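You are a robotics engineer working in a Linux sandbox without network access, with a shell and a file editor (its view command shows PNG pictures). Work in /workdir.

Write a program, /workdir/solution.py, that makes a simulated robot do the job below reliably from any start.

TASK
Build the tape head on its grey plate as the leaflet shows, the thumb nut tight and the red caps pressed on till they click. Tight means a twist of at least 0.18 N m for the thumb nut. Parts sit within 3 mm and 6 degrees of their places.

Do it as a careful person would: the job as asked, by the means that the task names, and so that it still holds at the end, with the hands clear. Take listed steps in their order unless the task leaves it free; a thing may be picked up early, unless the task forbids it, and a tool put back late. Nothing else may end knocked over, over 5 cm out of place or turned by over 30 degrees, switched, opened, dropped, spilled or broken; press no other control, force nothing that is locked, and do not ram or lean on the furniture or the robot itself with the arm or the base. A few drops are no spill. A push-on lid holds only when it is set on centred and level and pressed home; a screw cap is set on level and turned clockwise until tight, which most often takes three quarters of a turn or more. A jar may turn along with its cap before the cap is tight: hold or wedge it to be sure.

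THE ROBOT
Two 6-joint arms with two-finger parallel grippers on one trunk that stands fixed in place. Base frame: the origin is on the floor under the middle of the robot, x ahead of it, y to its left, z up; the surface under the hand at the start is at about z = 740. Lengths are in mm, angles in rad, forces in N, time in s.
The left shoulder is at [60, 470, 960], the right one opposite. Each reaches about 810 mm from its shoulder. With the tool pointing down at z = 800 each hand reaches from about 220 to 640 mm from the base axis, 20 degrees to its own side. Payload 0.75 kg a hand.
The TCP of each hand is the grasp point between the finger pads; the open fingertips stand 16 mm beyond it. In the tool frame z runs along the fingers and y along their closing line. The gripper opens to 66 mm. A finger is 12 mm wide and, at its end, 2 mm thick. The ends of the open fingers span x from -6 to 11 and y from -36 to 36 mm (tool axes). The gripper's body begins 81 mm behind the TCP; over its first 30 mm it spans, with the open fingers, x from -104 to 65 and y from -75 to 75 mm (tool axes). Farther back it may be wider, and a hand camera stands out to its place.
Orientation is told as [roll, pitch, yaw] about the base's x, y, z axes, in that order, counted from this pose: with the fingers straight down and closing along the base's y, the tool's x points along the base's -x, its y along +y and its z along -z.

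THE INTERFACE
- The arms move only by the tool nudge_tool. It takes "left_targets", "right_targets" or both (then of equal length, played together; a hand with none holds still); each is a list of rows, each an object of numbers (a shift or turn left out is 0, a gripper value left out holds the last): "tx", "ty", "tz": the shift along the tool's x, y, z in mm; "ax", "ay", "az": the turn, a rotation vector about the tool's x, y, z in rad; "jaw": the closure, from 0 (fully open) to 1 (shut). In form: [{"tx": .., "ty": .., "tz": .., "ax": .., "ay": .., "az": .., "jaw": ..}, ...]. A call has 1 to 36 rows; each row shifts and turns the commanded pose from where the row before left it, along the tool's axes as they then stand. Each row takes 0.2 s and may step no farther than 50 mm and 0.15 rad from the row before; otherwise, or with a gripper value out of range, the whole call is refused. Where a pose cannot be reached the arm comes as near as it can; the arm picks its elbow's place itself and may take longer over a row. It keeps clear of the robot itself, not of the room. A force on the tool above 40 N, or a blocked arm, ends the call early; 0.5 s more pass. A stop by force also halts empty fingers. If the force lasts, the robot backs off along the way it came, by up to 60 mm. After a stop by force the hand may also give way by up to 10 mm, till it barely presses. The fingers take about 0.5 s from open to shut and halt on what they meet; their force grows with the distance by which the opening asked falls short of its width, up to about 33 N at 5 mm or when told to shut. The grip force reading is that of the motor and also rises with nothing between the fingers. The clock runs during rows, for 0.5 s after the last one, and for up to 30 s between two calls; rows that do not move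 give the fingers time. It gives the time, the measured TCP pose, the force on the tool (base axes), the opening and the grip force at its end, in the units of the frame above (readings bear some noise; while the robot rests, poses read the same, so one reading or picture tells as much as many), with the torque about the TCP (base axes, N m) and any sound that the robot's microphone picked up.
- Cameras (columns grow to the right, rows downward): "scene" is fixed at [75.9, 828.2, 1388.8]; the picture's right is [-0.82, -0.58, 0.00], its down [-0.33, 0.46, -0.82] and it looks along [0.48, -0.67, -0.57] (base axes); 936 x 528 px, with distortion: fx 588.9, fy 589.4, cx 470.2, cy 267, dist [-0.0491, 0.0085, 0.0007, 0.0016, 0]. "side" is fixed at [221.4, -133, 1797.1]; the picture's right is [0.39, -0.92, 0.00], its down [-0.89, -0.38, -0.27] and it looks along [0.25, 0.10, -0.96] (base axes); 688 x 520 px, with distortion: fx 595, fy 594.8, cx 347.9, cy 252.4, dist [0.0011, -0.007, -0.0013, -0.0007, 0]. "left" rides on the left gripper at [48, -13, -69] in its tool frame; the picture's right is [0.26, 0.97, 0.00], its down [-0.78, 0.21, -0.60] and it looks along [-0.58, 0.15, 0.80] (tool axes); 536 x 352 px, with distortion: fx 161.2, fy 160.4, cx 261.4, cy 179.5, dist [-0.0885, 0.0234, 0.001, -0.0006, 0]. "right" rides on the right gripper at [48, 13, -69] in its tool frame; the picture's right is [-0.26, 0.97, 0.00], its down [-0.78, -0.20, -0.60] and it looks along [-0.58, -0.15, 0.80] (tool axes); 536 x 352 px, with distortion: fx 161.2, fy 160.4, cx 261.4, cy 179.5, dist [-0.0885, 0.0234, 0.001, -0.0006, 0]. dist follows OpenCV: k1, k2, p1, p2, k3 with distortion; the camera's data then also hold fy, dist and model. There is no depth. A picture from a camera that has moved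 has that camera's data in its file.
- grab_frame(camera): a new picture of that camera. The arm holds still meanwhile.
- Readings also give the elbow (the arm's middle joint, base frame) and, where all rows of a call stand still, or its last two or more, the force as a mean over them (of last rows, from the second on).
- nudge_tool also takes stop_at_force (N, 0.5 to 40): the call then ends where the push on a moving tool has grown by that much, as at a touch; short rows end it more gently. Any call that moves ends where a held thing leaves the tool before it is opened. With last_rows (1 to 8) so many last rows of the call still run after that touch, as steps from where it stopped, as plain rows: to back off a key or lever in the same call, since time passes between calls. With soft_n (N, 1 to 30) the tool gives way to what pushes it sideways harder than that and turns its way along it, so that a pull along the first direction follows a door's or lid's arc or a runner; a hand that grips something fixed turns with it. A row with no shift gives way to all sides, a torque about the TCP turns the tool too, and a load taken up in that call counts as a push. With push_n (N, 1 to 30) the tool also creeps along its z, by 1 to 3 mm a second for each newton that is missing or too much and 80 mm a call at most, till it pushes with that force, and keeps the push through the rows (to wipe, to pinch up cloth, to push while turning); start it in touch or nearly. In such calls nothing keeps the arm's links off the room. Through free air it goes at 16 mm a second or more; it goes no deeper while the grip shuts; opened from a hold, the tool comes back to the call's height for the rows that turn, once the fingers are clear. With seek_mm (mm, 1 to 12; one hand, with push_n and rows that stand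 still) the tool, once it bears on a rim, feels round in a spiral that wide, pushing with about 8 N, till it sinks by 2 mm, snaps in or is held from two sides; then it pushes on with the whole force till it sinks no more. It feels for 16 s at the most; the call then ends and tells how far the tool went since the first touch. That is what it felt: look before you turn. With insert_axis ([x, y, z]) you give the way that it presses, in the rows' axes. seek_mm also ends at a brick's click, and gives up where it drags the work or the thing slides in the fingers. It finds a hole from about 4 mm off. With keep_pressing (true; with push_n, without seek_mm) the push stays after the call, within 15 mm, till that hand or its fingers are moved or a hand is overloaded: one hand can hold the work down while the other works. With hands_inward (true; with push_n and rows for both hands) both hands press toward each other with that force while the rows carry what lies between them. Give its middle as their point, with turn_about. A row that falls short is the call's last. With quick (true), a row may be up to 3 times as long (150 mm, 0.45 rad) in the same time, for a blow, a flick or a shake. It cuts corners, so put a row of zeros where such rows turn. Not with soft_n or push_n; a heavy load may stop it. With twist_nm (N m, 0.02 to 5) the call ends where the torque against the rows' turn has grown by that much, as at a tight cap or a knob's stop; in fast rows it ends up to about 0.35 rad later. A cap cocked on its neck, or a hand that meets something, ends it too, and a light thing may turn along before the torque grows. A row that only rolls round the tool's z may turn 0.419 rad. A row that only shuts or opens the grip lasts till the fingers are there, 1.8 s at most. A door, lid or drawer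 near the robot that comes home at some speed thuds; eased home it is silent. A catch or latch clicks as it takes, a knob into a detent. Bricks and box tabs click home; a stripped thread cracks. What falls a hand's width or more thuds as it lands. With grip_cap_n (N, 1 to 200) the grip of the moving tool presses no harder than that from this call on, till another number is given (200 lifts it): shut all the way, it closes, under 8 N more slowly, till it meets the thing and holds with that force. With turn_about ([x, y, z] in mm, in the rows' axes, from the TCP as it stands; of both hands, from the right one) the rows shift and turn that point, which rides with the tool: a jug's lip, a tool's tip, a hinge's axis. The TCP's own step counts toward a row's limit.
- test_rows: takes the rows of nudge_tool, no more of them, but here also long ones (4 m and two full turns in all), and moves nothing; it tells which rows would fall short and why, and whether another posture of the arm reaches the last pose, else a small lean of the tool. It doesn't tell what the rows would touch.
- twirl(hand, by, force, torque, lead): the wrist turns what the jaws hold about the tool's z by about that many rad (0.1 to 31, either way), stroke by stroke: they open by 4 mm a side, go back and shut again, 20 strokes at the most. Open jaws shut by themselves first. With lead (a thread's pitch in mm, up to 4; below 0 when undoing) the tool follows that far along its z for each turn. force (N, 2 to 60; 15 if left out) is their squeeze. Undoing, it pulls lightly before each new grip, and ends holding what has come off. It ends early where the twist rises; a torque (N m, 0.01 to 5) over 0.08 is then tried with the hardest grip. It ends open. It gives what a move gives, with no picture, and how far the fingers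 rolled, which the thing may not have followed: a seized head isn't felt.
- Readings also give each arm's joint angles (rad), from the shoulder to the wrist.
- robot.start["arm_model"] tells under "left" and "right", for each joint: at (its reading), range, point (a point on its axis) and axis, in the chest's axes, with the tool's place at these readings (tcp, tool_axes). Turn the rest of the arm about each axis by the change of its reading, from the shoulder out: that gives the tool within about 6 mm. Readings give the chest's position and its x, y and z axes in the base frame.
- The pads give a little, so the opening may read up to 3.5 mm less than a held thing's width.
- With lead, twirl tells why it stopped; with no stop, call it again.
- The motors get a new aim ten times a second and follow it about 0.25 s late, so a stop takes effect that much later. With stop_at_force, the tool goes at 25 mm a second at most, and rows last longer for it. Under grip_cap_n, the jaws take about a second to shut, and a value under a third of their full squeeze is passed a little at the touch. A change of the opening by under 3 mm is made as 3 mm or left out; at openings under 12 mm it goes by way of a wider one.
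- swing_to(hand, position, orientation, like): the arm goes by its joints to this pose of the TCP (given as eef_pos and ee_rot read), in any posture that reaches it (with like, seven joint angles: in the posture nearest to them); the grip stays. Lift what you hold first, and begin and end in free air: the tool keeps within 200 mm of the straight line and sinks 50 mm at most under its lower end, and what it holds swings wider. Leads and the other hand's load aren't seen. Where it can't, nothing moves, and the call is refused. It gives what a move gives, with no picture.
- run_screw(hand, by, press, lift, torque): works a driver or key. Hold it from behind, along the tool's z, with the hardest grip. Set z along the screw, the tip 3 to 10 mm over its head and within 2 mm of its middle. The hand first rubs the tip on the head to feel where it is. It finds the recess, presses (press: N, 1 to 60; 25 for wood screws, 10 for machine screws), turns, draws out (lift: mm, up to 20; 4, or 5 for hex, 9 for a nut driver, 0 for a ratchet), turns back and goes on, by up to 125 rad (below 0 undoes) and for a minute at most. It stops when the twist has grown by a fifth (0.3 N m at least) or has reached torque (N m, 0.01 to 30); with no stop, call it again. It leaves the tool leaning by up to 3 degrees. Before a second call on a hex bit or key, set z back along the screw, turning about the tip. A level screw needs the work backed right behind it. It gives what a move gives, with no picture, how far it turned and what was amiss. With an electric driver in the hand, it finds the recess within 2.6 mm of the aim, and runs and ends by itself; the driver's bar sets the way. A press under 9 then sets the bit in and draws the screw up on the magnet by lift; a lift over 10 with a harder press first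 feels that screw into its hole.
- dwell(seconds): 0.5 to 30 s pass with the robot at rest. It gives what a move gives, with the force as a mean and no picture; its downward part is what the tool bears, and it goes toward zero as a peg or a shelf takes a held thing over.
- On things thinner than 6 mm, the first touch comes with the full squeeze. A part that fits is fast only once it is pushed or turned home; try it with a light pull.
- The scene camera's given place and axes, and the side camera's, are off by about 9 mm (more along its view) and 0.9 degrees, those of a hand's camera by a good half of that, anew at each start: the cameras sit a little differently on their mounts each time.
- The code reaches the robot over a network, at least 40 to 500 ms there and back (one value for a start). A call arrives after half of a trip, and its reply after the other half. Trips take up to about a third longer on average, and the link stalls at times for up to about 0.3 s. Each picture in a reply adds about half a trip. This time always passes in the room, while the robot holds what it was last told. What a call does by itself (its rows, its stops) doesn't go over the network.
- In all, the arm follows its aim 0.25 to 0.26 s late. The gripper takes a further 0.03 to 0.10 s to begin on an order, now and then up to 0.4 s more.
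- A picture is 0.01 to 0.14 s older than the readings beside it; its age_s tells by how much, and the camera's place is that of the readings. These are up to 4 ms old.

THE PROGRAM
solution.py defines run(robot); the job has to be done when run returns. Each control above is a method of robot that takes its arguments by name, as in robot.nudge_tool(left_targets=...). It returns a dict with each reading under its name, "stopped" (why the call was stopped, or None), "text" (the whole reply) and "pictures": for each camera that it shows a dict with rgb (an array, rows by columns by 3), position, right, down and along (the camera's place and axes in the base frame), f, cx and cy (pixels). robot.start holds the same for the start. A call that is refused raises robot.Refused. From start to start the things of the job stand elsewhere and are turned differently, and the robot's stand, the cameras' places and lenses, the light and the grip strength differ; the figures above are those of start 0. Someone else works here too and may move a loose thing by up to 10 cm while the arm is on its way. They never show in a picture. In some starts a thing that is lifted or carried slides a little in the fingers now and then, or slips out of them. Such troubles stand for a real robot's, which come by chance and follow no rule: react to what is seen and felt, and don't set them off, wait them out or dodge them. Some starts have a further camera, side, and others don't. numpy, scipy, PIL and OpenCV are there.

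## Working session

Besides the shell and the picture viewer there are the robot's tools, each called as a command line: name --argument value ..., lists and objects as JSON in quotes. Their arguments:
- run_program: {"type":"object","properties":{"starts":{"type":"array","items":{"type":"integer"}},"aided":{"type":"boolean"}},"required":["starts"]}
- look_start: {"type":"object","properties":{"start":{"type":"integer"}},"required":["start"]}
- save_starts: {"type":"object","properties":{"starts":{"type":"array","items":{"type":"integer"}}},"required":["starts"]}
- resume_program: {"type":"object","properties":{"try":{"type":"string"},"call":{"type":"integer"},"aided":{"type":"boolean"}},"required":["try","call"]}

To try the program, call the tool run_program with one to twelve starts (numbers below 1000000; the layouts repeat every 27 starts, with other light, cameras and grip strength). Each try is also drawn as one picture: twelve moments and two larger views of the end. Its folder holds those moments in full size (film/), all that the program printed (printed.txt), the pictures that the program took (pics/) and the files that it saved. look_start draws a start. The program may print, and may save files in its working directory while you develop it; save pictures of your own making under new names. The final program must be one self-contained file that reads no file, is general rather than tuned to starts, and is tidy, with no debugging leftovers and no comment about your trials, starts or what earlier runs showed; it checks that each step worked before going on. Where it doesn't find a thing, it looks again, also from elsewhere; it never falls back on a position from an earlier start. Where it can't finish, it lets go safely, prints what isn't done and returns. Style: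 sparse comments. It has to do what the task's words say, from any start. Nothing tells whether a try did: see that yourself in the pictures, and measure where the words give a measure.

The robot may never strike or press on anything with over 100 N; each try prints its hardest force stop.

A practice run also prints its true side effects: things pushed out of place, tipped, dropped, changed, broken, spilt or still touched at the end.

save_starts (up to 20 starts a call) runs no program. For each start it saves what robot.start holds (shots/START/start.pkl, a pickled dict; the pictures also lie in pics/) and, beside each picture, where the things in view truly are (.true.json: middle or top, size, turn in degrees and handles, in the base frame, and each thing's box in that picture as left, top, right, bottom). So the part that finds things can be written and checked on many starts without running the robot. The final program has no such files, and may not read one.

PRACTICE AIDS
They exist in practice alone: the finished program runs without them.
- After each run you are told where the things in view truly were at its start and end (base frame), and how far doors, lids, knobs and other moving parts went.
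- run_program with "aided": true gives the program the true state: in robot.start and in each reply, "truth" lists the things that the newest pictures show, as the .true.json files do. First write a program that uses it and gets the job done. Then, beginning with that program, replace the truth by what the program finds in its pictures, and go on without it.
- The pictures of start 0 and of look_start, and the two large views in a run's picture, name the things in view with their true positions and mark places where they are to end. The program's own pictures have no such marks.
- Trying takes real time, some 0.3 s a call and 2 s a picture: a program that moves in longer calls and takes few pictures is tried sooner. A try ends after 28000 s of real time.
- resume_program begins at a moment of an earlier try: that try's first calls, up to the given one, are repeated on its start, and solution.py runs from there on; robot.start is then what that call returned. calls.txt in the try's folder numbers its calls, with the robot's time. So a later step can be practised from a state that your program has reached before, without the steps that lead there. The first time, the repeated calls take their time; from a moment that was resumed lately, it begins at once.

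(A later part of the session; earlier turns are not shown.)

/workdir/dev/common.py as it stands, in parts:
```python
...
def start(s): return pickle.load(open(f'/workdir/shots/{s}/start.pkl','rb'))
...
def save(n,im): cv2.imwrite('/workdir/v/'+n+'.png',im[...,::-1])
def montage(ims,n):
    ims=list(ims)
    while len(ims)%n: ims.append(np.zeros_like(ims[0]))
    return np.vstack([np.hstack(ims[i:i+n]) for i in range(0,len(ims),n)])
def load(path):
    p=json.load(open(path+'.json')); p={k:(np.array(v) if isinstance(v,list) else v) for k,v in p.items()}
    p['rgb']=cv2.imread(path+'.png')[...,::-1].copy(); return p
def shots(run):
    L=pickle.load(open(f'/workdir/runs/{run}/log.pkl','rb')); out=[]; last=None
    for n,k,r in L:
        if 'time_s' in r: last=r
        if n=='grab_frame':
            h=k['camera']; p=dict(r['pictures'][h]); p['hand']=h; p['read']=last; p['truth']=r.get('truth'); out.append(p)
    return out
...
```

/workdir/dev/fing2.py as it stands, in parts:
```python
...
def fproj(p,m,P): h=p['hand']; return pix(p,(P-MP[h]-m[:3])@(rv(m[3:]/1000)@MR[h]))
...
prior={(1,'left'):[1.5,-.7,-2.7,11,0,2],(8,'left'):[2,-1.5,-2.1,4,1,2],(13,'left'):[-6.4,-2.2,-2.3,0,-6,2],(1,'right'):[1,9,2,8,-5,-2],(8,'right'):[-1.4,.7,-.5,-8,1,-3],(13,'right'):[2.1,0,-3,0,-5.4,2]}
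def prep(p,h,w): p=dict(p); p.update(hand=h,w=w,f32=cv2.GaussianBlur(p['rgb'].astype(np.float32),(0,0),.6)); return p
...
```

```bash
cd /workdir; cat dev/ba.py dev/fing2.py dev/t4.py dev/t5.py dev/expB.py
```

```text
from common import *
from eng import *
import scipy.sparse as sp, scipy.sparse.linalg as sl, sys
SHAPE=dict(pw=68,pl=125,pt=10,sx=0,sy=60,sr=6,sz=81,tr=4,tz=98,sc=3,
 p1x=42,p1y=-28,p2x=38,p2y=-98,p3x=-36,p3y=-52,cr=7,cz=16,pr=5,pz=56,qr=4,qz=66,
 kx=-40,ky=-105,kw=17,kl=11,kiw=14,kil=8,kz=22,
 ring_r=22,ring_h=10,ring_b=6.5,hub_r=60,hub_f=3,hub_d=37.5,hub_dh=28,hub_di=34,hub_br=13,hub_h=34,hub_b=6.5,
 roll_r=55,roll_h=30,roll_b=38,disc_r=46,disc_f=3,disc_br=15,disc_h=16,disc_b=6.5,sl_r=11,sl_h=12,sl_b=6.5,
 g_r=14,g_f=3,g_w=11,g_h=38,g_b=5.5,pi_r=16,pi_h=38,pi_b=5.5,nut_r=15,nut_h=17,nut_b=4,cap_r=9,cap_h=13,w_x=7,w_y=13,w_h=46)
def model(name,s):
    g=lambda *k:[s[x] for x in k]
    if 'plate' in name:
        m=[('b',-s['pw'],s['pw'],-s['pl'],s['pl'],0,s['pt'],'bts'),('t',s['sx'],s['sy'],s['pt'],s['sz'],s['sr'],s['sr'],0,'bs'),('t',s['sx'],s['sy'],s['sz'],s['tz'],s['tr'],s['tr'],0,'s'),('t',s['sx'],s['sy'],s['tz'],s['tz']+1,s['tr'],s['sc'],0,'t')]
        for k in '123':
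            x,y=g(f'p{k}x',f'p{k}y')
            m+=[('t',x,y,s['pt'],s['cz'],s['cr'],s['cr'],0,'bts'),('t',x,y,s['cz'],s['pz'],s['pr'],s['pr'],0,'st'),('t',x,y,s['pz'],s['qz'],s['qr'],s['qr'],0,'st')]
        m+=[('b',s['kx']-s['kw'],s['kx']+s['kw'],s['ky']-s['kl'],s['ky']+s['kl'],s['pt'],s['kz'],'t'),('b',s['kx']-s['kiw'],s['kx']+s['kiw'],s['ky']-s['kil'],s['ky']+s['kil'],s['kz']-.01,s['kz'],'t')]
        return m
    t=lambda z0,z1,r,b,f:('t',0,0,z0,z1,r,r,b,f)
    if 'ring' in name: return [t(0,*g('ring_h','ring_r','ring_b'),'btsh')]
    if 'hub' in name: return [t(0,*g('hub_f','hub_r'),0,'bt'),t(*g('hub_f','hub_dh','hub_d','hub_di'),'tsh'),t(*g('hub_f','hub_h','hub_br','hub_b'),'th')]
    if 'tape roll' in name: return [t(0,*g('roll_h','roll_r','roll_b'),'btsh')]
    if 'disc' in name: return [t(0,*g('disc_f','disc_r'),0,'bt'),t(*g('disc_f','disc_h','disc_br','disc_b'),'bth')]
    if 'sleeve' in name: return [t(0,*g('sl_h','sl_r','sl_b'),'th')]
    if 'guide' in name: return [t(0,*g('g_f','g_r'),0,'b'),t(s['g_f'],s['g_h']-s['g_f'],s['g_w'],0,'s'),t(s['g_h']-s['g_f'],*g('g_h','g_r','g_b'),'th')]
    if 'pinch' in name: return [t(0,*g('pi_h','pi_r','pi_b'),'btsh')]
    if 'nut' in name: return [t(0,*g('nut_h','nut_r','nut_b'),'th')]
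    if 'cap' in name: return [t(0,*g('cap_h','cap_r'),0,'bts')]
    if 'wiper' in name: return [('b',-s['w_x'],s['w_x'],-s['w_y'],s['w_y'],0,s['w_h'],'bts')]
def assoc(p,o,s,L,detail):
    C,R=p['pose']; Ro=Rz(o['yaw']); eye=Ro.T@(C-o['pos']); m=model(o['name'],s)
    P,T,O,F=contour(m,eye,model(o['name'],SHAPE))
    W=lambda P:(P@Ro.T+o['pos']-C)@R
    Pc=W(P); u=pix(p,Pc); t=pix(p,W(P+.1*T))-u; t/=np.linalg.norm(t,axis=1)[:,None]+1e-9; n=np.stack([t[:,1],-t[:,0]],1)
    n*=np.sign(((pix(p,W(P+.1*O))-u)*n).sum(1)+1e-9)[:,None]
    ok=(Pc[:,2]>25)&(np.linalg.norm(Pc,axis=1)<420)&(u[:,0]>6)&(u[:,0]<530)&(u[:,1]>6)&(u[:,1]<346)&(np.hypot(Pc[:,0],Pc[:,1])<2*Pc[:,2])
    ok&=~blocked(P,eye,m)
    ok[ok]&=p['fm'][u[ok,1].astype(int),u[ok,0].astype(int)]==0
    i=np.nonzero(ok)[0]
    if len(i)<8: return None
    far=P[i]+O[i]*.8; sil=~blocked(far,eye,m)&~blocked(far,far+(far-eye),m)&np.array([f[-1]!='h' for f in F[i]])
    sx,pr=profiles(p['f32'],u[i],n[i],L+2.5)
    w=np.exp(-.5*(sx/L)**2)*(np.abs(sx)<=L)
    ch=pr@([0,1,-1.] if 'disc' in o['name'] else [-1,1,0.])
    gg=np.gradient(ch,axis=1)*2; dg,sg=peak(sx,gg,w)
    j=np.clip(np.round((dg-sx[0])*2).astype(int)+4,0,len(sx)-1); oc=pr[np.arange(len(i)),j]; green=(oc[:,1]-oc[:,0])>.35*oc[:,1]
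    gl=np.linalg.norm(np.gradient(pr,axis=1),axis=2)*2/1.7; dl,sl_=peak(sx,gl,w)
    useg=sil&green&(sg>12)
    usel=~useg&(sl_>7)&detail&~(sil&np.array([f[:2] in('0b','0t','0s') for f in F[i]]))
    d=np.where(useg,dg,dl); k=useg|usel
    if k.sum()<5: return None
    return dict(p=p,o=o,i=i[k],n=n[i][k],q=(u[i]+d[:,None]*n[i])[k],eye=eye,w=np.where(useg,1,.6)[k],F=F[i][k],g=useg[k])
def res(a,s,dc=np.zeros(6),do=np.zeros(3),P=None):
    p,o=a['p'],a['o']; C,R=p['pose']; C=C+dc[:3]; R=rv(dc[3:]/100)@R
    if P is None: P=a['P']
    return ((pix(p,(P@Rz(o['yaw']+do[2]/100).T+o['pos']+[do[0],do[1],0]-C)@R)-a['q'])*a['n']).sum(1)
def pts(a,s): return contour(model(a['o']['name'],s),a['eye'],model(a['o']['name'],SHAPE))[0][a['i']]
def step(pics,objs,s,L,detail,free):
    A=[a for p in pics for o in objs if o['run']==p['run'] for a in [assoc(p,o,s,L,detail)] if a]
    keys=list(s); N=6*len(pics)+3*len(objs)+len(keys); H=np.zeros((N,N)); g=np.zeros(N); allr=[]
    for a in A:
        a['P']=pts(a,s); r=res(a,s); a['r']=r; cols=[];J=[]
        for k in range(6): J.append((res(a,s,dc=np.eye(6)[k]*.01)-r)/.01); cols.append(6*a['p']['id']+k)
        if free:
            for k in range(3): J.append((res(a,s,do=np.eye(3)[k]*.01)-r)/.01); cols.append(6*len(pics)+3*a['o']['id']+k)
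            m0=model(a['o']['name'],s)
            for j,k in enumerate(keys):
                s2=dict(s); s2[k]+=.01
                if model(a['o']['name'],s2)!=m0: J.append((res(a,s2,P=pts(a,s2))-r)/.01); cols.append(N-len(keys)+j)
        J=np.array(J).T; c=max(.35,L/4); w=a['w']/(1+(r/c)**2)/c**2/3
        H[np.ix_(cols,cols)]+=J.T@(w[:,None]*J); g[cols]+=J.T@(w*r); allr.append(r)
    for p in pics: p['H']=H[6*p['id']:6*p['id']+6,6*p['id']:6*p['id']+6].copy()
    x=np.concatenate([np.r_[p['pose'][0]-p['pose0'][0],lg(p['pose'][1]@p['pose0'][1].T)*100] for p in pics]+[np.r_[(o['pos']-o['pos0'])[:2],(o['yaw']-o['yaw0'])*100] for o in objs]+[[s[k]-SHAPE[k] for k in keys]])
    sig=np.r_[np.tile([10,10,10,4,4,4],len(pics)),np.concatenate([[.05,.05,.02] if 'plate' in o['name'] else [.4,.4,1] for o in objs]),[3.]*len(keys)]
    d=-np.linalg.solve(H+np.diag(sig**-2.),g+x/sig**2)
    for p in pics: e=d[6*p['id']:][:6]; p['pose']=(p['pose'][0]+e[:3],rv(e[3:]/100)@p['pose'][1])
    if free:
        for o in objs: e=d[6*len(pics)+3*o['id']:][:3]; o['pos']=o['pos']+[e[0],e[1],0]; o['yaw']+=e[2]/100
        for j,k in enumerate(keys): s[k]+=d[N-len(keys)+j]
    r=np.concatenate(allr); print(L,len(r),np.median(np.abs(r)).round(3),flush=True); return A
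if __name__=='__main__':
    pics=[];objs=[]
    for st in (1,8,13):
        run=f'006_start{st}'; T=truth(st)
        for t in T:
            if model(t['name'],SHAPE) is None or (st==1 and 'nut' in t['name']): continue
            pos=np.array(t['centre'][:2]+[740.]); yaw=np.radians(t['yaw']) if 'wiper' in t['name'] else 0.
            objs.append(dict(run=run,name=t['name'],pos=pos,pos0=pos,yaw=yaw,yaw0=yaw,id=len(objs)))
        for k,p in enumerate(shots(run)):
            if 30<=k<36 or k>=63: continue
            p.update(run=run,k=k,id=len(pics),pose=campose(p),pose0=campose(p),fm=fingermask(p),f32=cv2.GaussianBlur(p['rgb'].astype(np.float32),(0,0),.6)); pics.append(p)
    s={k:float(v) for k,v in SHAPE.items()}
    for L in (14,12,10,8,6,4,3): A=step(pics,objs,s,L,False,False)
    for L in (4,3,3,2,2,1.5,1.5): A=step(pics,objs,s,L,True,True)
    print({k:round(float(v),2) for k,v in s.items()})
    for p in pics: p.pop('f32')
    pickle.dump((pics,objs,s,A),open('ba.pkl','wb'))
from fing import *
MR={'left':rv([-0.5436,-0.4184,1.264]),'right':rv([-0.4483,-0.5824,1.7588])}; MP={'left':np.array([48,-12.6,-69.1]),'right':np.array([48,12.6,-69.1])}
def fpts(f,w):
    a0,a1,b0,b1,c0,c1,tz,y0,a2,b2,ya,yb=f; P=[];T=[];O=[]
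    for s in (1,-1):
        d=np.arange(2,58,1.5); P.append(np.stack([a0+a1*d+a2*d*d/1000,s*(w/2+y0+ya*d+yb*d*d/1000),16-d],1)); T+=[[a1,s*ya,-1]]*len(d); O+=[[-1,-s,0]]*len(d)
        d=np.arange(2,44,1.5); P.append(np.stack([b0+b1*d+b2*d*d/1000,s*(w/2+c0+c1*d),16-d],1)); T+=[[b1,s*c1,-1]]*len(d); O+=[[1,s,0]]*len(d)
        d=np.arange(1,6.6,.7); P.append(np.stack([d,s*(w/2+y0)+0*d,16+tz+0*d],1)); T+=[[1,0,0]]*len(d); O+=[[0,-s,1]]*len(d)
    return np.vstack(P),np.array(T,float),np.array(O,float)
def fproj(p,m,P): h=p['hand']; return pix(p,(P-MP[h]-m[:3])@(rv(m[3:]/1000)@MR[h]))
def fassoc(p,m,f,L):
    P,T,O=fpts(f,p['w']); u=fproj(p,m,P); t=fproj(p,m,P+.1*T)-u; t/=np.linalg.norm(t,axis=1)[:,None]; n=np.stack([t[:,1],-t[:,0]],1)
    n*=np.sign(((fproj(p,m,P+.1*O)-u)*n).sum(1))[:,None]
    s,pr=profiles(p['f32'],u,n,L+3); lum=pr.max(2); g=np.gradient(lum,axis=1)*2
    inner=np.minimum.accumulate(lum[:,::-1],1)[:,::-1]
    dark=np.roll(lum,5,1)<75
    d,st=peak(s,g,np.exp(-.5*(s/L)**2)*(np.abs(s)<=L)*dark)
    ok=(st>8)&(u[:,0]>4)&(u[:,0]<532)&(u[:,1]>4)&(u[:,1]<348)
    return ok,n,u+d[:,None]*n
G=[]
prior={(1,'left'):[1.5,-.7,-2.7,11,0,2],(8,'left'):[2,-1.5,-2.1,4,1,2],(13,'left'):[-6.4,-2.2,-2.3,0,-6,2],(1,'right'):[1,9,2,8,-5,-2],(8,'right'):[-1.4,.7,-.5,-8,1,-3],(13,'right'):[2.1,0,-3,0,-5.4,2]}
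def prep(p,h,w): p=dict(p); p.update(hand=h,w=w,f32=cv2.GaussianBlur(p['rgb'].astype(np.float32),(0,0),.6)); return p
if __name__=='__main__':
    for (st,h),m in prior.items():
        S=shots(f'006_start{st}'); G.append(dict(st=st,h=h,m=np.array(m,float),m0=np.array(m,float),sig=np.array([.7,.7,.9,3,3,3]),pics=[prep(p,h,p['read'][h+'_gripper_width']) for p in (S[29:32]+S[12:14] if h=='left' else S[62:65]+S[38:40])]))
    for st in range(40):
        for h in ('left','right'):
            if (st,h) not in prior: G.append(dict(st=st,h=h,m=np.zeros(6),m0=np.zeros(6),sig=np.array([4,4,4,6,6,6.]),pics=[prep(start(st)['pictures'][h],h,66.1)]))
    f=np.array([-1,-.15,8,.24,.5,.36,0,0,0,0,.06,0]); f0=f.copy()
    for it,L in enumerate((25,20,15,10,8,6,6,4,4,3,3,3,2,2,2,2,1.5,1.5,1.5)):
        N=len(f)+6*len(G); H=np.zeros((N,N)); g=np.zeros(N); rr=[]
        for i,gr in enumerate(G):
            gr['r']=[]
            for p in gr['pics']:
                ok,n,q=fassoc(p,gr['m'],f,L); R=lambda x:((fproj(p,x[len(f):],fpts(x[:len(f)],p['w'])[0])-q)*n).sum(1)[ok]
                x=np.r_[f,gr['m']]; r=R(x); J=np.stack([(R(x+e*1e-3)-r)/1e-3 for e in np.eye(len(x))],1)
                c=max(.3,L/4); w=1/(1+(r/c)**2)/c**2/3; cols=list(range(len(f)))+list(range(len(f)+6*i,len(f)+6*i+6))
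                H[np.ix_(cols,cols)]+=J.T@(w[:,None]*J); g[cols]+=J.T@(w*r); rr.append(r); gr['r']+=list(r)
        sig=np.r_[np.array([3,.1,3,.1,2,.1,.05,1,1,1,.1,1])*(1 if it>2 else .01),np.concatenate([gr['sig'] for gr in G])]; x=np.r_[f-f0,np.concatenate([gr['m']-gr['m0'] for gr in G])]
        Hs=H+np.diag(sig**-2.); d=-np.linalg.solve(Hs,g+x/sig**2); f=f+d[:len(f)]
        for i,gr in enumerate(G): gr['m']=gr['m']+d[len(f)+6*i:][:6]
        rr=np.concatenate(rr); print(L,len(rr),np.median(abs(rr)).round(3),f.round(3).tolist())
    sd=np.sqrt(np.diag(np.linalg.inv(Hs)))
    for i,gr in enumerate(G[:9]): print(gr['st'],gr['h'],gr['m'],sd[len(f)+6*i:][:6],np.median(np.abs(gr['r'])).round(2))
    M=np.array([gr['m'] for gr in G]); print(M.mean(0),M.std(0),np.abs(M).max(0)); print([(gr['st'],gr['h'],len(gr['r']),np.median(np.abs(gr['r'])).round(2)) for gr in G if np.median(np.abs(gr['r']))>.25 or len(gr['r'])<90])
    ims=[]
    for gr,k in ((G[1],0),(G[1],2),(G[3],0),(G[12],0)):
        p=gr['pics'][k]; im=cv2.resize(p['rgb'],None,fx=3,fy=3,interpolation=cv2.INTER_CUBIC)
        for q in fproj(p,gr['m'],fpts(f,p['w'])[0]): cv2.circle(im,tuple(np.round(q*3+1).astype(int)),1,(255,0,0),-1)
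        ims.append(im[::-1,::-1][200:720,400:1200])
    save('a',montage(ims,2))
from t3 import *
sets=[]
for run in ('006_start1','006_start8','006_start13'):
  for h in ('left','right'):
    D=[]
    for p in pics:
        if p['run']!=run or p['hand']!=h: continue
        if run=='006_start1' and p['k'] in (41,54): continue
        cov=np.linalg.inv(p['H']+1e-6*np.eye(6)); sd=np.sqrt(np.diag(cov))
        if sd[:3].max()>.7: continue
        r=p['read']; P=np.array(r[h+'_eef_pos']); R=rot_of(r[h+'_ee_rot']); q=ik(h,P,R)
        if r[h+'_joint angles'][5]<0: q[3]-=np.pi*np.sign(q[3]); q[5]-=np.pi*np.sign(q[5]); q[4]*=-1
        if abs(q[4])<.1: continue
        C0,Rc=p['pose0']; e=np.r_[p['pose'][0]-C0,lg(p['pose'][1]@Rc.T)*1000]
        J=np.zeros((6,6)); Jt=np.zeros((6,6))
        for k in range(6):
            P2,R2=fk(h,q+np.eye(6)[k]*1e-5); P1,R1=fk(h,q); w=lg(R2@R1.T)/1e-5; v=(P2-P1)/1e-5
            J[:,k]=np.r_[(v+np.cross(w,C0-P))/1000,w]; Jt[:,k]=np.r_[v/1000,w]
        tau=Jt.T@np.r_[r[h+'_force'],r[h+'_moment']]
        Z=np.zeros((3,3)); g=grav(h,q); d=C0-SH[h]; X=np.cross(np.eye(3),d).T/1000
        el=(Rz(q[0])@Ry(q[1]-np.pi/2)); fa=el@Ry(q[2])
        F=dict(off=(J,30),mount=(np.block([[R,Z],[Z,R]]),np.r_[5,5,5,9,9,9]),grav=(J[:,1:]*g[1:],[3,3,20,20,20]),gain=(J*(q-[0,.6,1.4,0,.9,0]),15),
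           sin=(np.hstack([J*np.sin(q),J*np.cos(q)]),10),sin2=(np.hstack([J*np.sin(2*q),J*np.cos(2*q)]),4),baset=(np.vstack([np.eye(3),Z]),3),baser=(np.vstack([X,np.eye(3)]),6),
           link=(np.vstack([np.stack([el[:,0],fa[:,0],R[:,2]],1),Z]),2),lash=(J*np.tanh(tau/np.array([.3,.5,.4,.1,.1,.05])),4),glash=(J[:,3:5]*np.tanh(g[3:5]/.05),5))
        D.append((e,F,cov,q))
    sets.append((run,h,D))
def fit(keys,show=False):
    out=[]
    for run,h,D in sets:
        Aa=[np.hstack([F[k][0] for k in keys]) for e,F,c,q in D]; sig=np.concatenate([np.broadcast_to(D[0][1][k][1],D[0][1][k][0].shape[1]) for k in keys])
        W=np.diag(1/np.array([.3,.3,.3,1.5,1.5,1.5])**2)
        H=np.diag(1./sig**2)+sum(a.T@W@a for a in Aa); g=sum(a.T@W@d[0] for a,d in zip(Aa,D))
        out.append(np.array([d[0]-a@np.linalg.solve(H-a.T@W@a,g-a.T@W@d[0]) for a,d in zip(Aa,D)]))
        if show:
            x=np.linalg.solve(H,g); i=0; t=''
            for k in keys: n=D[0][1][k][0].shape[1]; t+=f' {k} {x[i:i+n].round(0)}'; i+=n
            print(run[9:],h,t)
    e=np.vstack(out); np.set_printoptions(precision=2); print(keys,'LOO rms',np.sqrt((e**2).mean(0)),'med',np.median(np.abs(e),0))
b=['off','mount']
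fit(b)
for k in ('grav','gain','sin','sin2','baset','baser','link','lash','glash'): fit(b+[k])
for k in ('grav','sin','sin2','baset','baser','link','lash','glash'): fit(b+['gain',k])
fit(b+['gain','grav','lash','glash'],True)
fit(b+['gain','grav','sin','sin2','baset','baser','link','lash','glash'])
from t3 import *
np.set_printoptions(precision=2,suppress=True,linewidth=170)
def jac(h,q):
    J=np.zeros((6,6)); P1,R1=fk(h,q)
    for k in range(6):
        P2,R2=fk(h,q+np.eye(6)[k]*1e-5); J[:,k]=np.r_[(P2-P1)/1e-2,lg(R2@R1.T)/1e-5]
    return J
def qread(r,h):
    q=ik(h,np.array(r[h+'_eef_pos']),rot_of(r[h+'_ee_rot']))
    if r[h+'_joint angles'][5]<0: q[3]-=np.pi*np.sign(q[3]); q[5]-=np.pi*np.sign(q[5]); q[4]*=-1
    return q
for run in ('005_start1','005_start2','006_start1','006_start8','006_start13'):
  for h in ('left','right'):
    L=pickle.load(open(f'../runs/{run}/log.pkl','rb')); cmd=None; D=[]
    for n,k,r in L:
        if r.get('stopped') : cmd=None; continue
        if 'refused' in r: continue
        if n=='swing_to' and k['hand']==h: cmd=(np.array(k['position']),rot_of(k['orientation'])); mine=True
        elif n=='swing_to': mine=False
        if cmd is None or 'time_s' not in r or not mine: continue
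        for row in k.get(h+'_targets',[]): cmd=(cmd[0]+cmd[1]@[row.get(a,0) for a in('tx','ty','tz')],cmd[1]@rv([row.get(a,0) for a in('ax','ay','az')]))
        q=qread(r,h); qc=ik(h,*cmd)
        if q[4]<.3: continue
        a=np.arange(1); g=np.array([np.sin(q[1]),np.sin(q[1]+q[2]),np.hypot(*fk(h,q)[1][:2,2])*np.sign(np.sin(q[1]+q[2]+q[4]))])
        D.append((qc-q,jac(h,q).T@np.r_[r[h+'_force'],r[h+'_moment']],g,n))
    if len(D)<20: continue
    o=np.array([d[0] for d in D])*1000; t=np.array([d[1] for d in D]); g=np.array([d[2] for d in D]); print(run,h,len(D))
    for j in range(6):
        X=np.c_[t[:,j],np.ones(len(D))] if run<'006' or j in(0,3,5) else np.c_[t[:,j],g[:,{1:0,2:1,4:2}[j]:]]
        c=np.linalg.lstsq(X,o[:,j],rcond=None)[0]; print('  j',j,'coef',c,'res',np.std(o[:,j]-X@c).round(2),'tau pct',np.percentile(t[:,j],[5,95]),'o pct',np.percentile(o[:,j],[5,95]))
def run(robot):
    r=Rec(robot); T=robot.start['truth']
    P=[t for t in T if 'plate' in t['name']]
    c=np.array(P[0]['centre'][:2]+[0]) if P else np.array([535,78,0.])
    rng=np.random.default_rng(1)
    p=[300,-450,1000]; swing(r,'right',p,pose('right',p))
    def look(h,p,tilt,spin):
        if swing(r,h,p,pose(h,p,tilt,spin)) is None: return
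        r.dwell(seconds=0.5); r.grab_frame(camera=h)
    for dx,dy,z,tilt,spin in [(-30,60,930,0,0),(-60,0,930,.2,0),(0,70,890,0,0),(-20,70,890,0,.7),(-20,70,900,0,1.5),(-40,70,900,0,-.7),(-40,60,930,0,-1.6),(-70,60,960,0,2.6),
        (-40,-50,880,.4,0),(20,-50,870,.6,0),(20,-90,870,.7,0),(-45,-100,870,.6,0),(-45,-100,900,.4,.5),(-100,0,900,0,.6),(-110,100,880,0,.6),(-100,60,1000,0,.3),(-20,120,880,.3,-.5),(-20,120,880,.6,0),(-60,100,900,-.3,0),(-120,0,860,.5,.8)]:
        look('left',c+[dx,dy,z],tilt,spin)
    for t in T:
        if t['name'] in ('brake ring','reel hub','amber tape roll'):
            p=np.array(t['centre'])
            far=np.linalg.norm((p-SH['left'])[:2])>560
            look('left',[p[0],p[1],900],.4*far,0)
            look('left',[p[0],p[1],t['foot_top_z'][1]+45],.4*far,0)
            look('left',[p[0],p[1],t['foot_top_z'][1]+45],.8,0)
            swing(r,'left',[p[0],p[1],900],pose('left',p,.4))
    p=[380,450,900]; swing(r,'left',p,pose('left',p))
    for j in (0,.25,.5,.7,.85,1,0):
        r.nudge_tool(left_targets=[{'jaw':j}]); r.dwell(seconds=.5); r.grab_frame(camera='left')
    for t in T:
        if t['name'] in ('clamp disc','spacer sleeve','guide roller','pinch roller','felt wiper','thumb nut','retaining cap'):
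            p=np.array(t['centre'])
            d=np.linalg.norm((p-SH['right'])[:2]); tl=np.arcsin(np.clip((d-560)/200,0,.9))
            swing(r,'right',[p[0],p[1],900],pose('right',p,tl))
            look('right',[p[0],p[1],825],tl,0)
            look('right',[p[0],p[1],825],max(.7,tl),0)
            swing(r,'right',[p[0],p[1],900],pose('right',p,tl))
    for dx,dy,z,tilt,spin in [(-100,-100,900,.2,0),(-50,-120,900,.4,0),(-60,-60,900,.6,0),(-130,-40,900,.3,-.5),(0,-120,900,.6,0),(-100,-100,980,.3,.5)]:
        look('right',c+[dx,dy,z],tilt,spin)
    for j in (0,.25,.5,.7,.85,1,0):
        r.nudge_tool(right_targets=[{'jaw':j}]); r.dwell(seconds=.5); r.grab_frame(camera='right')
    r.save()
```

View /workdir/start0/pics/000_scene.png

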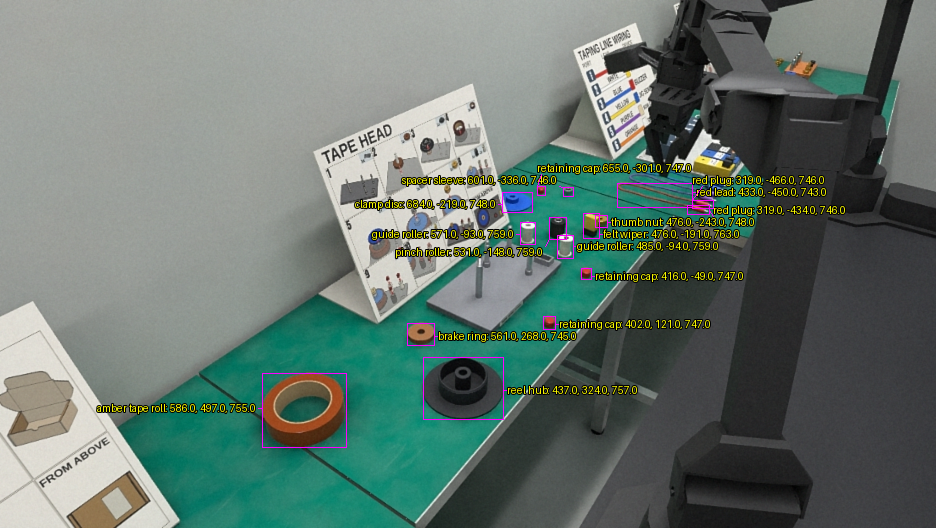

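View /workdir/start0/pics/000_side.png

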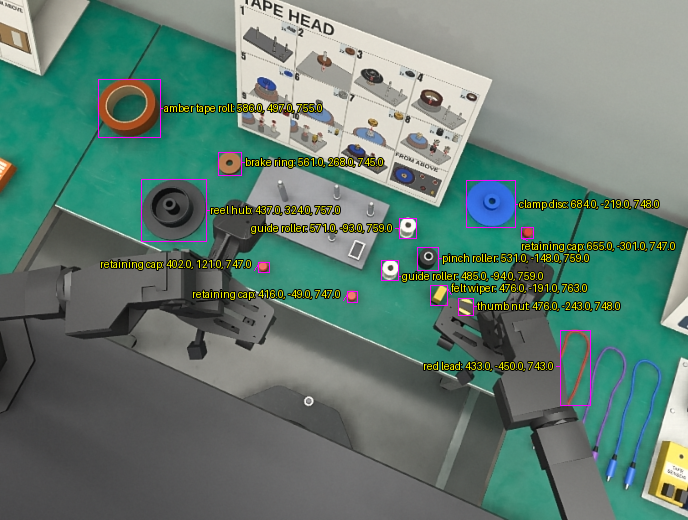

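View /workdir/start0/pics/000_left.png

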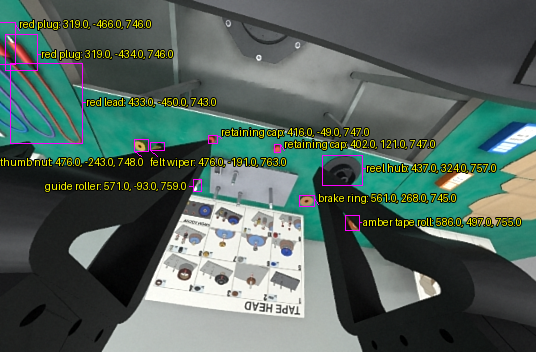

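```bash
cd /workdir/dev; cat > t7.py <<'E'
from common import *
S=shots('006_start8')
ims=[S[k]['rgb'][::-1,::-1] for k in (29,31,32,34,62,64,0,9,15)]
save('a',montage(ims,3))
print(S[0]['read'].keys()); print({k:v for k,v in S[0]['read'].items() if k not in('truth',)}); print({k:v for k,v in S[0].items() if k not in('rgb','read','truth')})
E
python3 t7.py
```

```text
dict_keys(['stopped', 'text', 'time_s', 'left_eef_pos', 'left_ee_rot', 'left_force', 'left_mean force', 'left_moment', 'left_gripper_width', 'left_gripper_force', 'left_joint angles', 'left_elbow', 'right_eef_pos', 'right_ee_rot', 'right_force', 'right_mean force', 'right_moment', 'right_gripper_width', 'right_gripper_force', 'right_joint angles', 'right_elbow', 'chest position', 'chest axes', 'truth', 'pictures'])
{'stopped': None, 'text': 'time_s: 4.4\nleft_eef_pos: [404.2, 139.0, 924.7]\nleft_ee_rot: [0.0, 0.011, -0.761]\nleft_force: [0.7, -1.2, 2.7]\nleft_mean force: [1.48, -1.59, 2.76]\nleft_moment: [0.0, 0.09, 0.02]\nleft_gripper_width: 65.9\nleft_gripper_force: 0.0\nleft_joint angles: [0.766, 0.473, 0.0, 1.353, 0.0, 1.328, 0.003]\nleft_elbow: [197.0, 339.1, 1200.1]\nright_eef_pos: [299.1, -449.8, 995.7]\nright_ee_rot: [-0.002, 0.019, 0.082]\nright_force: [6.1, 1.1, 1.5]\nright_mean force: [6.25, 1.04, 2.14]\nright_moment: [-0.1, 0.23, 0.0]\nright_gripper_width: 65.9\nright_gripper_force: 0.0\nright_joint angles: [0.087, -0.356, 0.0, 2.15, -0.002, 1.367, 0.003]\nright_elbow: [12.1, -474.0, 1261.9]\nchest position: [0.0, -0.1, 960.1]\nchest axes: [[1.0, 0.0, 0.0], [0.0, 1.0, 0.0], [0.0, 0.0, 1.0]]', 'time_s': 4.4, 'left_eef_pos': [404.2, 139.0, 924.7], 'left_ee_rot': [0.0, 0.011, -0.761], 'left_force': [0.7, -1.2, 2.7], 'left_mean force': [1.48, -1.59, 2.76], 'left_moment': [0.0, 0.09, 0.02], 'left_gripper_width':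 65.9, 'left_gripper_force': 0.0, 'left_joint angles': [0.766, 0.473, 0.0, 1.353, 0.0, 1.328, 0.003], 'left_elbow': [197.0, 339.1, 1200.1], 'right_eef_pos': [299.1, -449.8, 995.7], 'right_ee_rot': [-0.002, 0.019, 0.082], 'right_force': [6.1, 1.1, 1.5], 'right_mean force': [6.25, 1.04, 2.14], 'right_moment': [-0.1, 0.23, 0.0], 'right_gripper_width': 65.9, 'right_gripper_force': 0.0, 'right_joint angles': [0.087, -0.356, 0.0, 2.15, -0.002, 1.367, 0.003], 'right_elbow': [12.1, -474.0, 1261.9], 'chest position': [0.0, -0.1, 960.1], 'chest axes': [[1.0, 0.0, 0.0], [0.0, 1.0, 0.0], [0.0, 0.0, 1.0]], 'pictures': {}}
{'position': array([361.1, 162.4, 994.4]), 'right': array([0.4819, 0.8762, 0.0035]), 'down': array([ 0.7085, -0.392 ,  0.5869]), 'along': array([ 0.5156, -0.2803, -0.8096]), 'f': 161.2, 'cx': 261.4, 'cy': 179.5, 'fy': 160.4, 'dist': array([-0.0885,  0.0234,  0.001 , -0.0006,  0.    ]), 'model': 'radial', 'age_s': 0.05, 'hand': 'left'}
```

View /workdir/v/a.png

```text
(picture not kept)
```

```bash
cd /workdir/dev; cat > t8.py <<'E'
from fing2 import *
def hulls(w):
    out=[]
    for s in (1,-1):
        wedge=[(x,s*(w/2+y),16-d) for d in (0,62) for x in (-1.8-.356*d,8+.203*d) for y in (.08+.098*d,2.23+.5*d)]
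        loop=[(12+14.5*np.cos(a),s*(w/2+y),-40+14.5*np.sin(a)) for a in np.arange(0,6.28,.5) for y in (5,38)]
        root=[(x,s*(w/2+y),z) for x in (-22,20) for y in (5,38) for z in (-46,-70)]
        out+=[wedge,loop,root]
    return [np.array(h,float) for h in out]
ims=[]
for st,h,ks in ((8,'left',(29,31,32,34)),(8,'right',(62,64)),(1,'right',(62,65)),(13,'left',(32,))):
    S=shots(f'006_start{st}')
    for k in ks:
        p=prep(S[k],h,S[k]['read'][h+'_gripper_width']); im=p['rgb'].copy()
        for H in hulls(p['w']):
            u=fproj(p,np.array(prior[st,h]),H); cv2.polylines(im,[cv2.convexHull(np.round(u).astype(np.int32))],True,(255,0,0))
        ims.append(im[::-1,::-1])
save('a',montage(ims,3))
E
python3 t8.py
```

```text
(no output)
```

View /workdir/v/a.png

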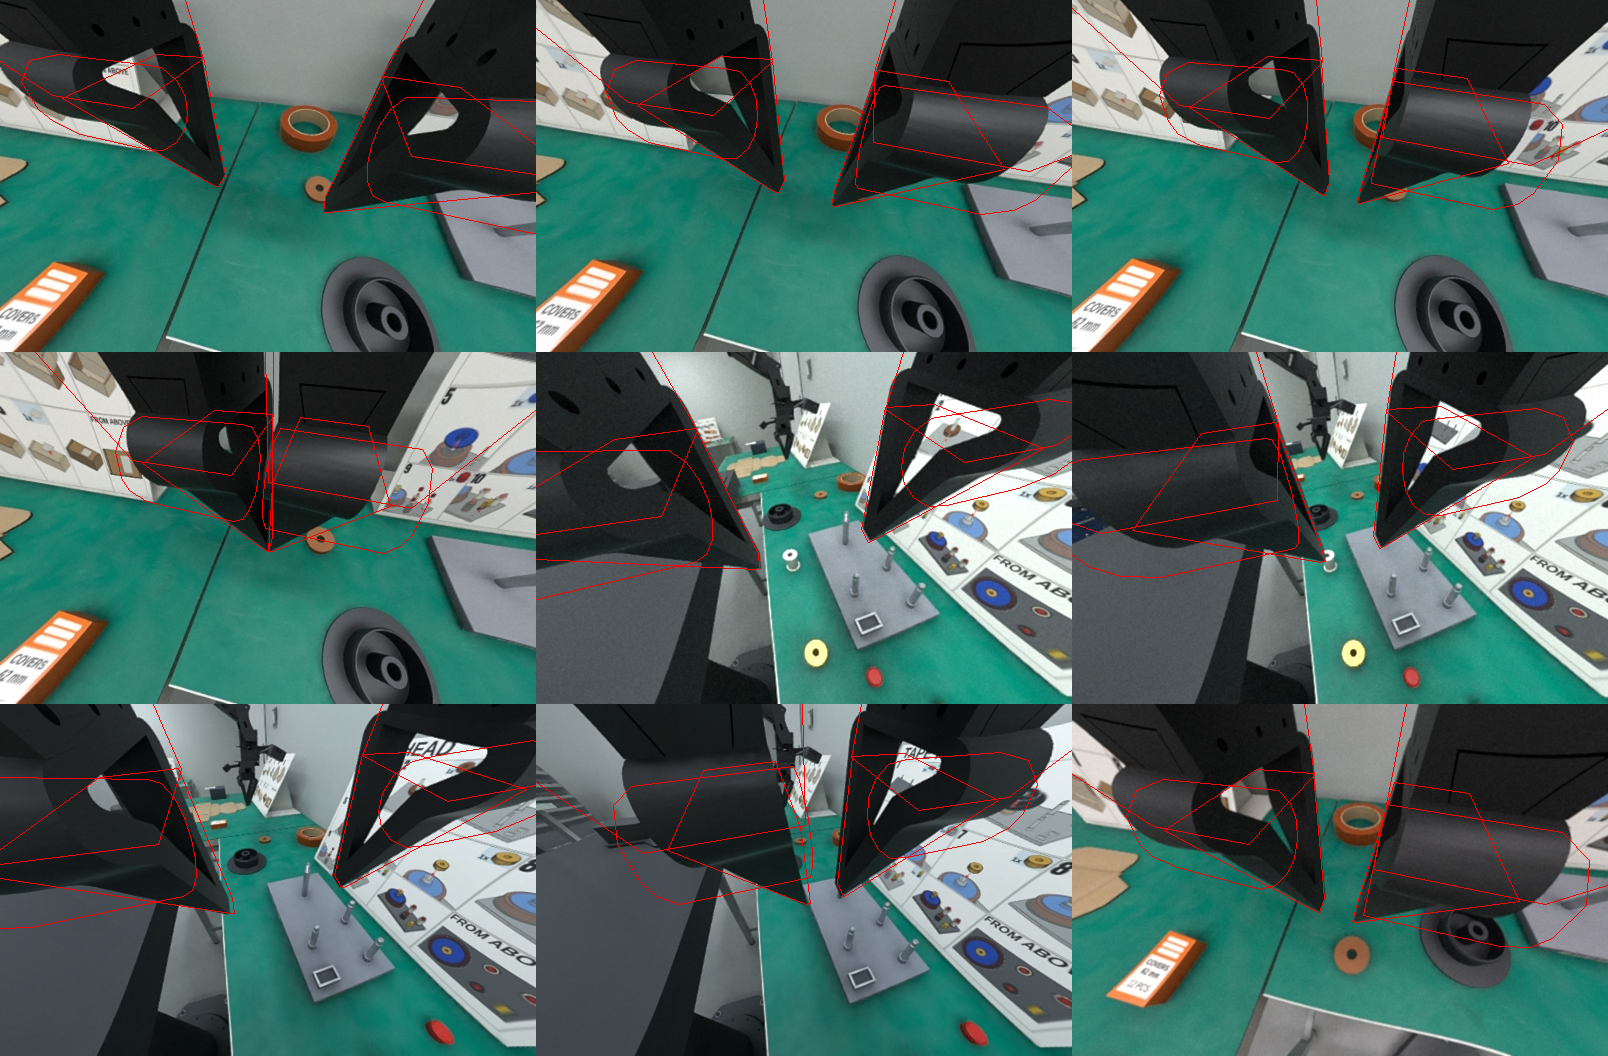

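```bash
cd /workdir/dev; cat > t9.py <<'E'
from common import *
import collections
np.set_printoptions(precision=2,suppress=True,linewidth=170)
tiles=collections.defaultdict(list); feet=set()
for s in range(40):
    for c in ('left','right'):
        T=json.load(open(f'../shots/{s}/pics/000_{c}.true.json'))['things']; im=start(s)['pictures'][c]['rgb']
        for t in T:
            if s==0 and c=='left' and 'cap' in t['name']: print(t)
            if 'foot_top_z' in t and 'cap' in t['name']: feet.add(t['foot_top_z'][0])
            b=t.get('box') or t.get('box_px') or [v for k,v in t.items() if 'box' in k][0]
            if min(b[2]-b[0],b[3]-b[1])<9: continue
            x,y=(b[0]+b[2])/2,(b[1]+b[3])/2; r=max(b[2]-b[0],b[3]-b[1])*.7
            M=np.array([[2*r/48,0,x-r],[0,2*r/48,y-r]]); tiles[t['name']].append(cv2.warpAffine(im,M,(48,48),flags=cv2.WARP_INVERSE_MAP|cv2.INTER_CUBIC)[::-1,::-1])
print(feet,{k:len(v) for k,v in tiles.items()})
rows=[]
for k in ('brake ring','reel hub','amber tape roll','clamp disc','spacer sleeve','thumb nut','guide roller','pinch roller','retaining cap','felt wiper','tape head plate'):
    v=tiles[k][::max(1,len(tiles[k])//50)][:64]; v+=[np.zeros((48,48,3),np.uint8)]*(64-len(v)); rows.append(montage(v,32))
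save('a',np.vstack(rows))
E
python3 t9.py
```

```text
Traceback (most recent call last):
  File "/workdir/dev/t9.py", line 11, in <module>
    b=t.get('box') or t.get('box_px') or [v for k,v in t.items() if 'box' in k][0]
                                         ~~~~~~~~~~~~~~~~~~~~~~~~~~~~~~~~~~~~~~^^^
IndexError: list index out of range
```

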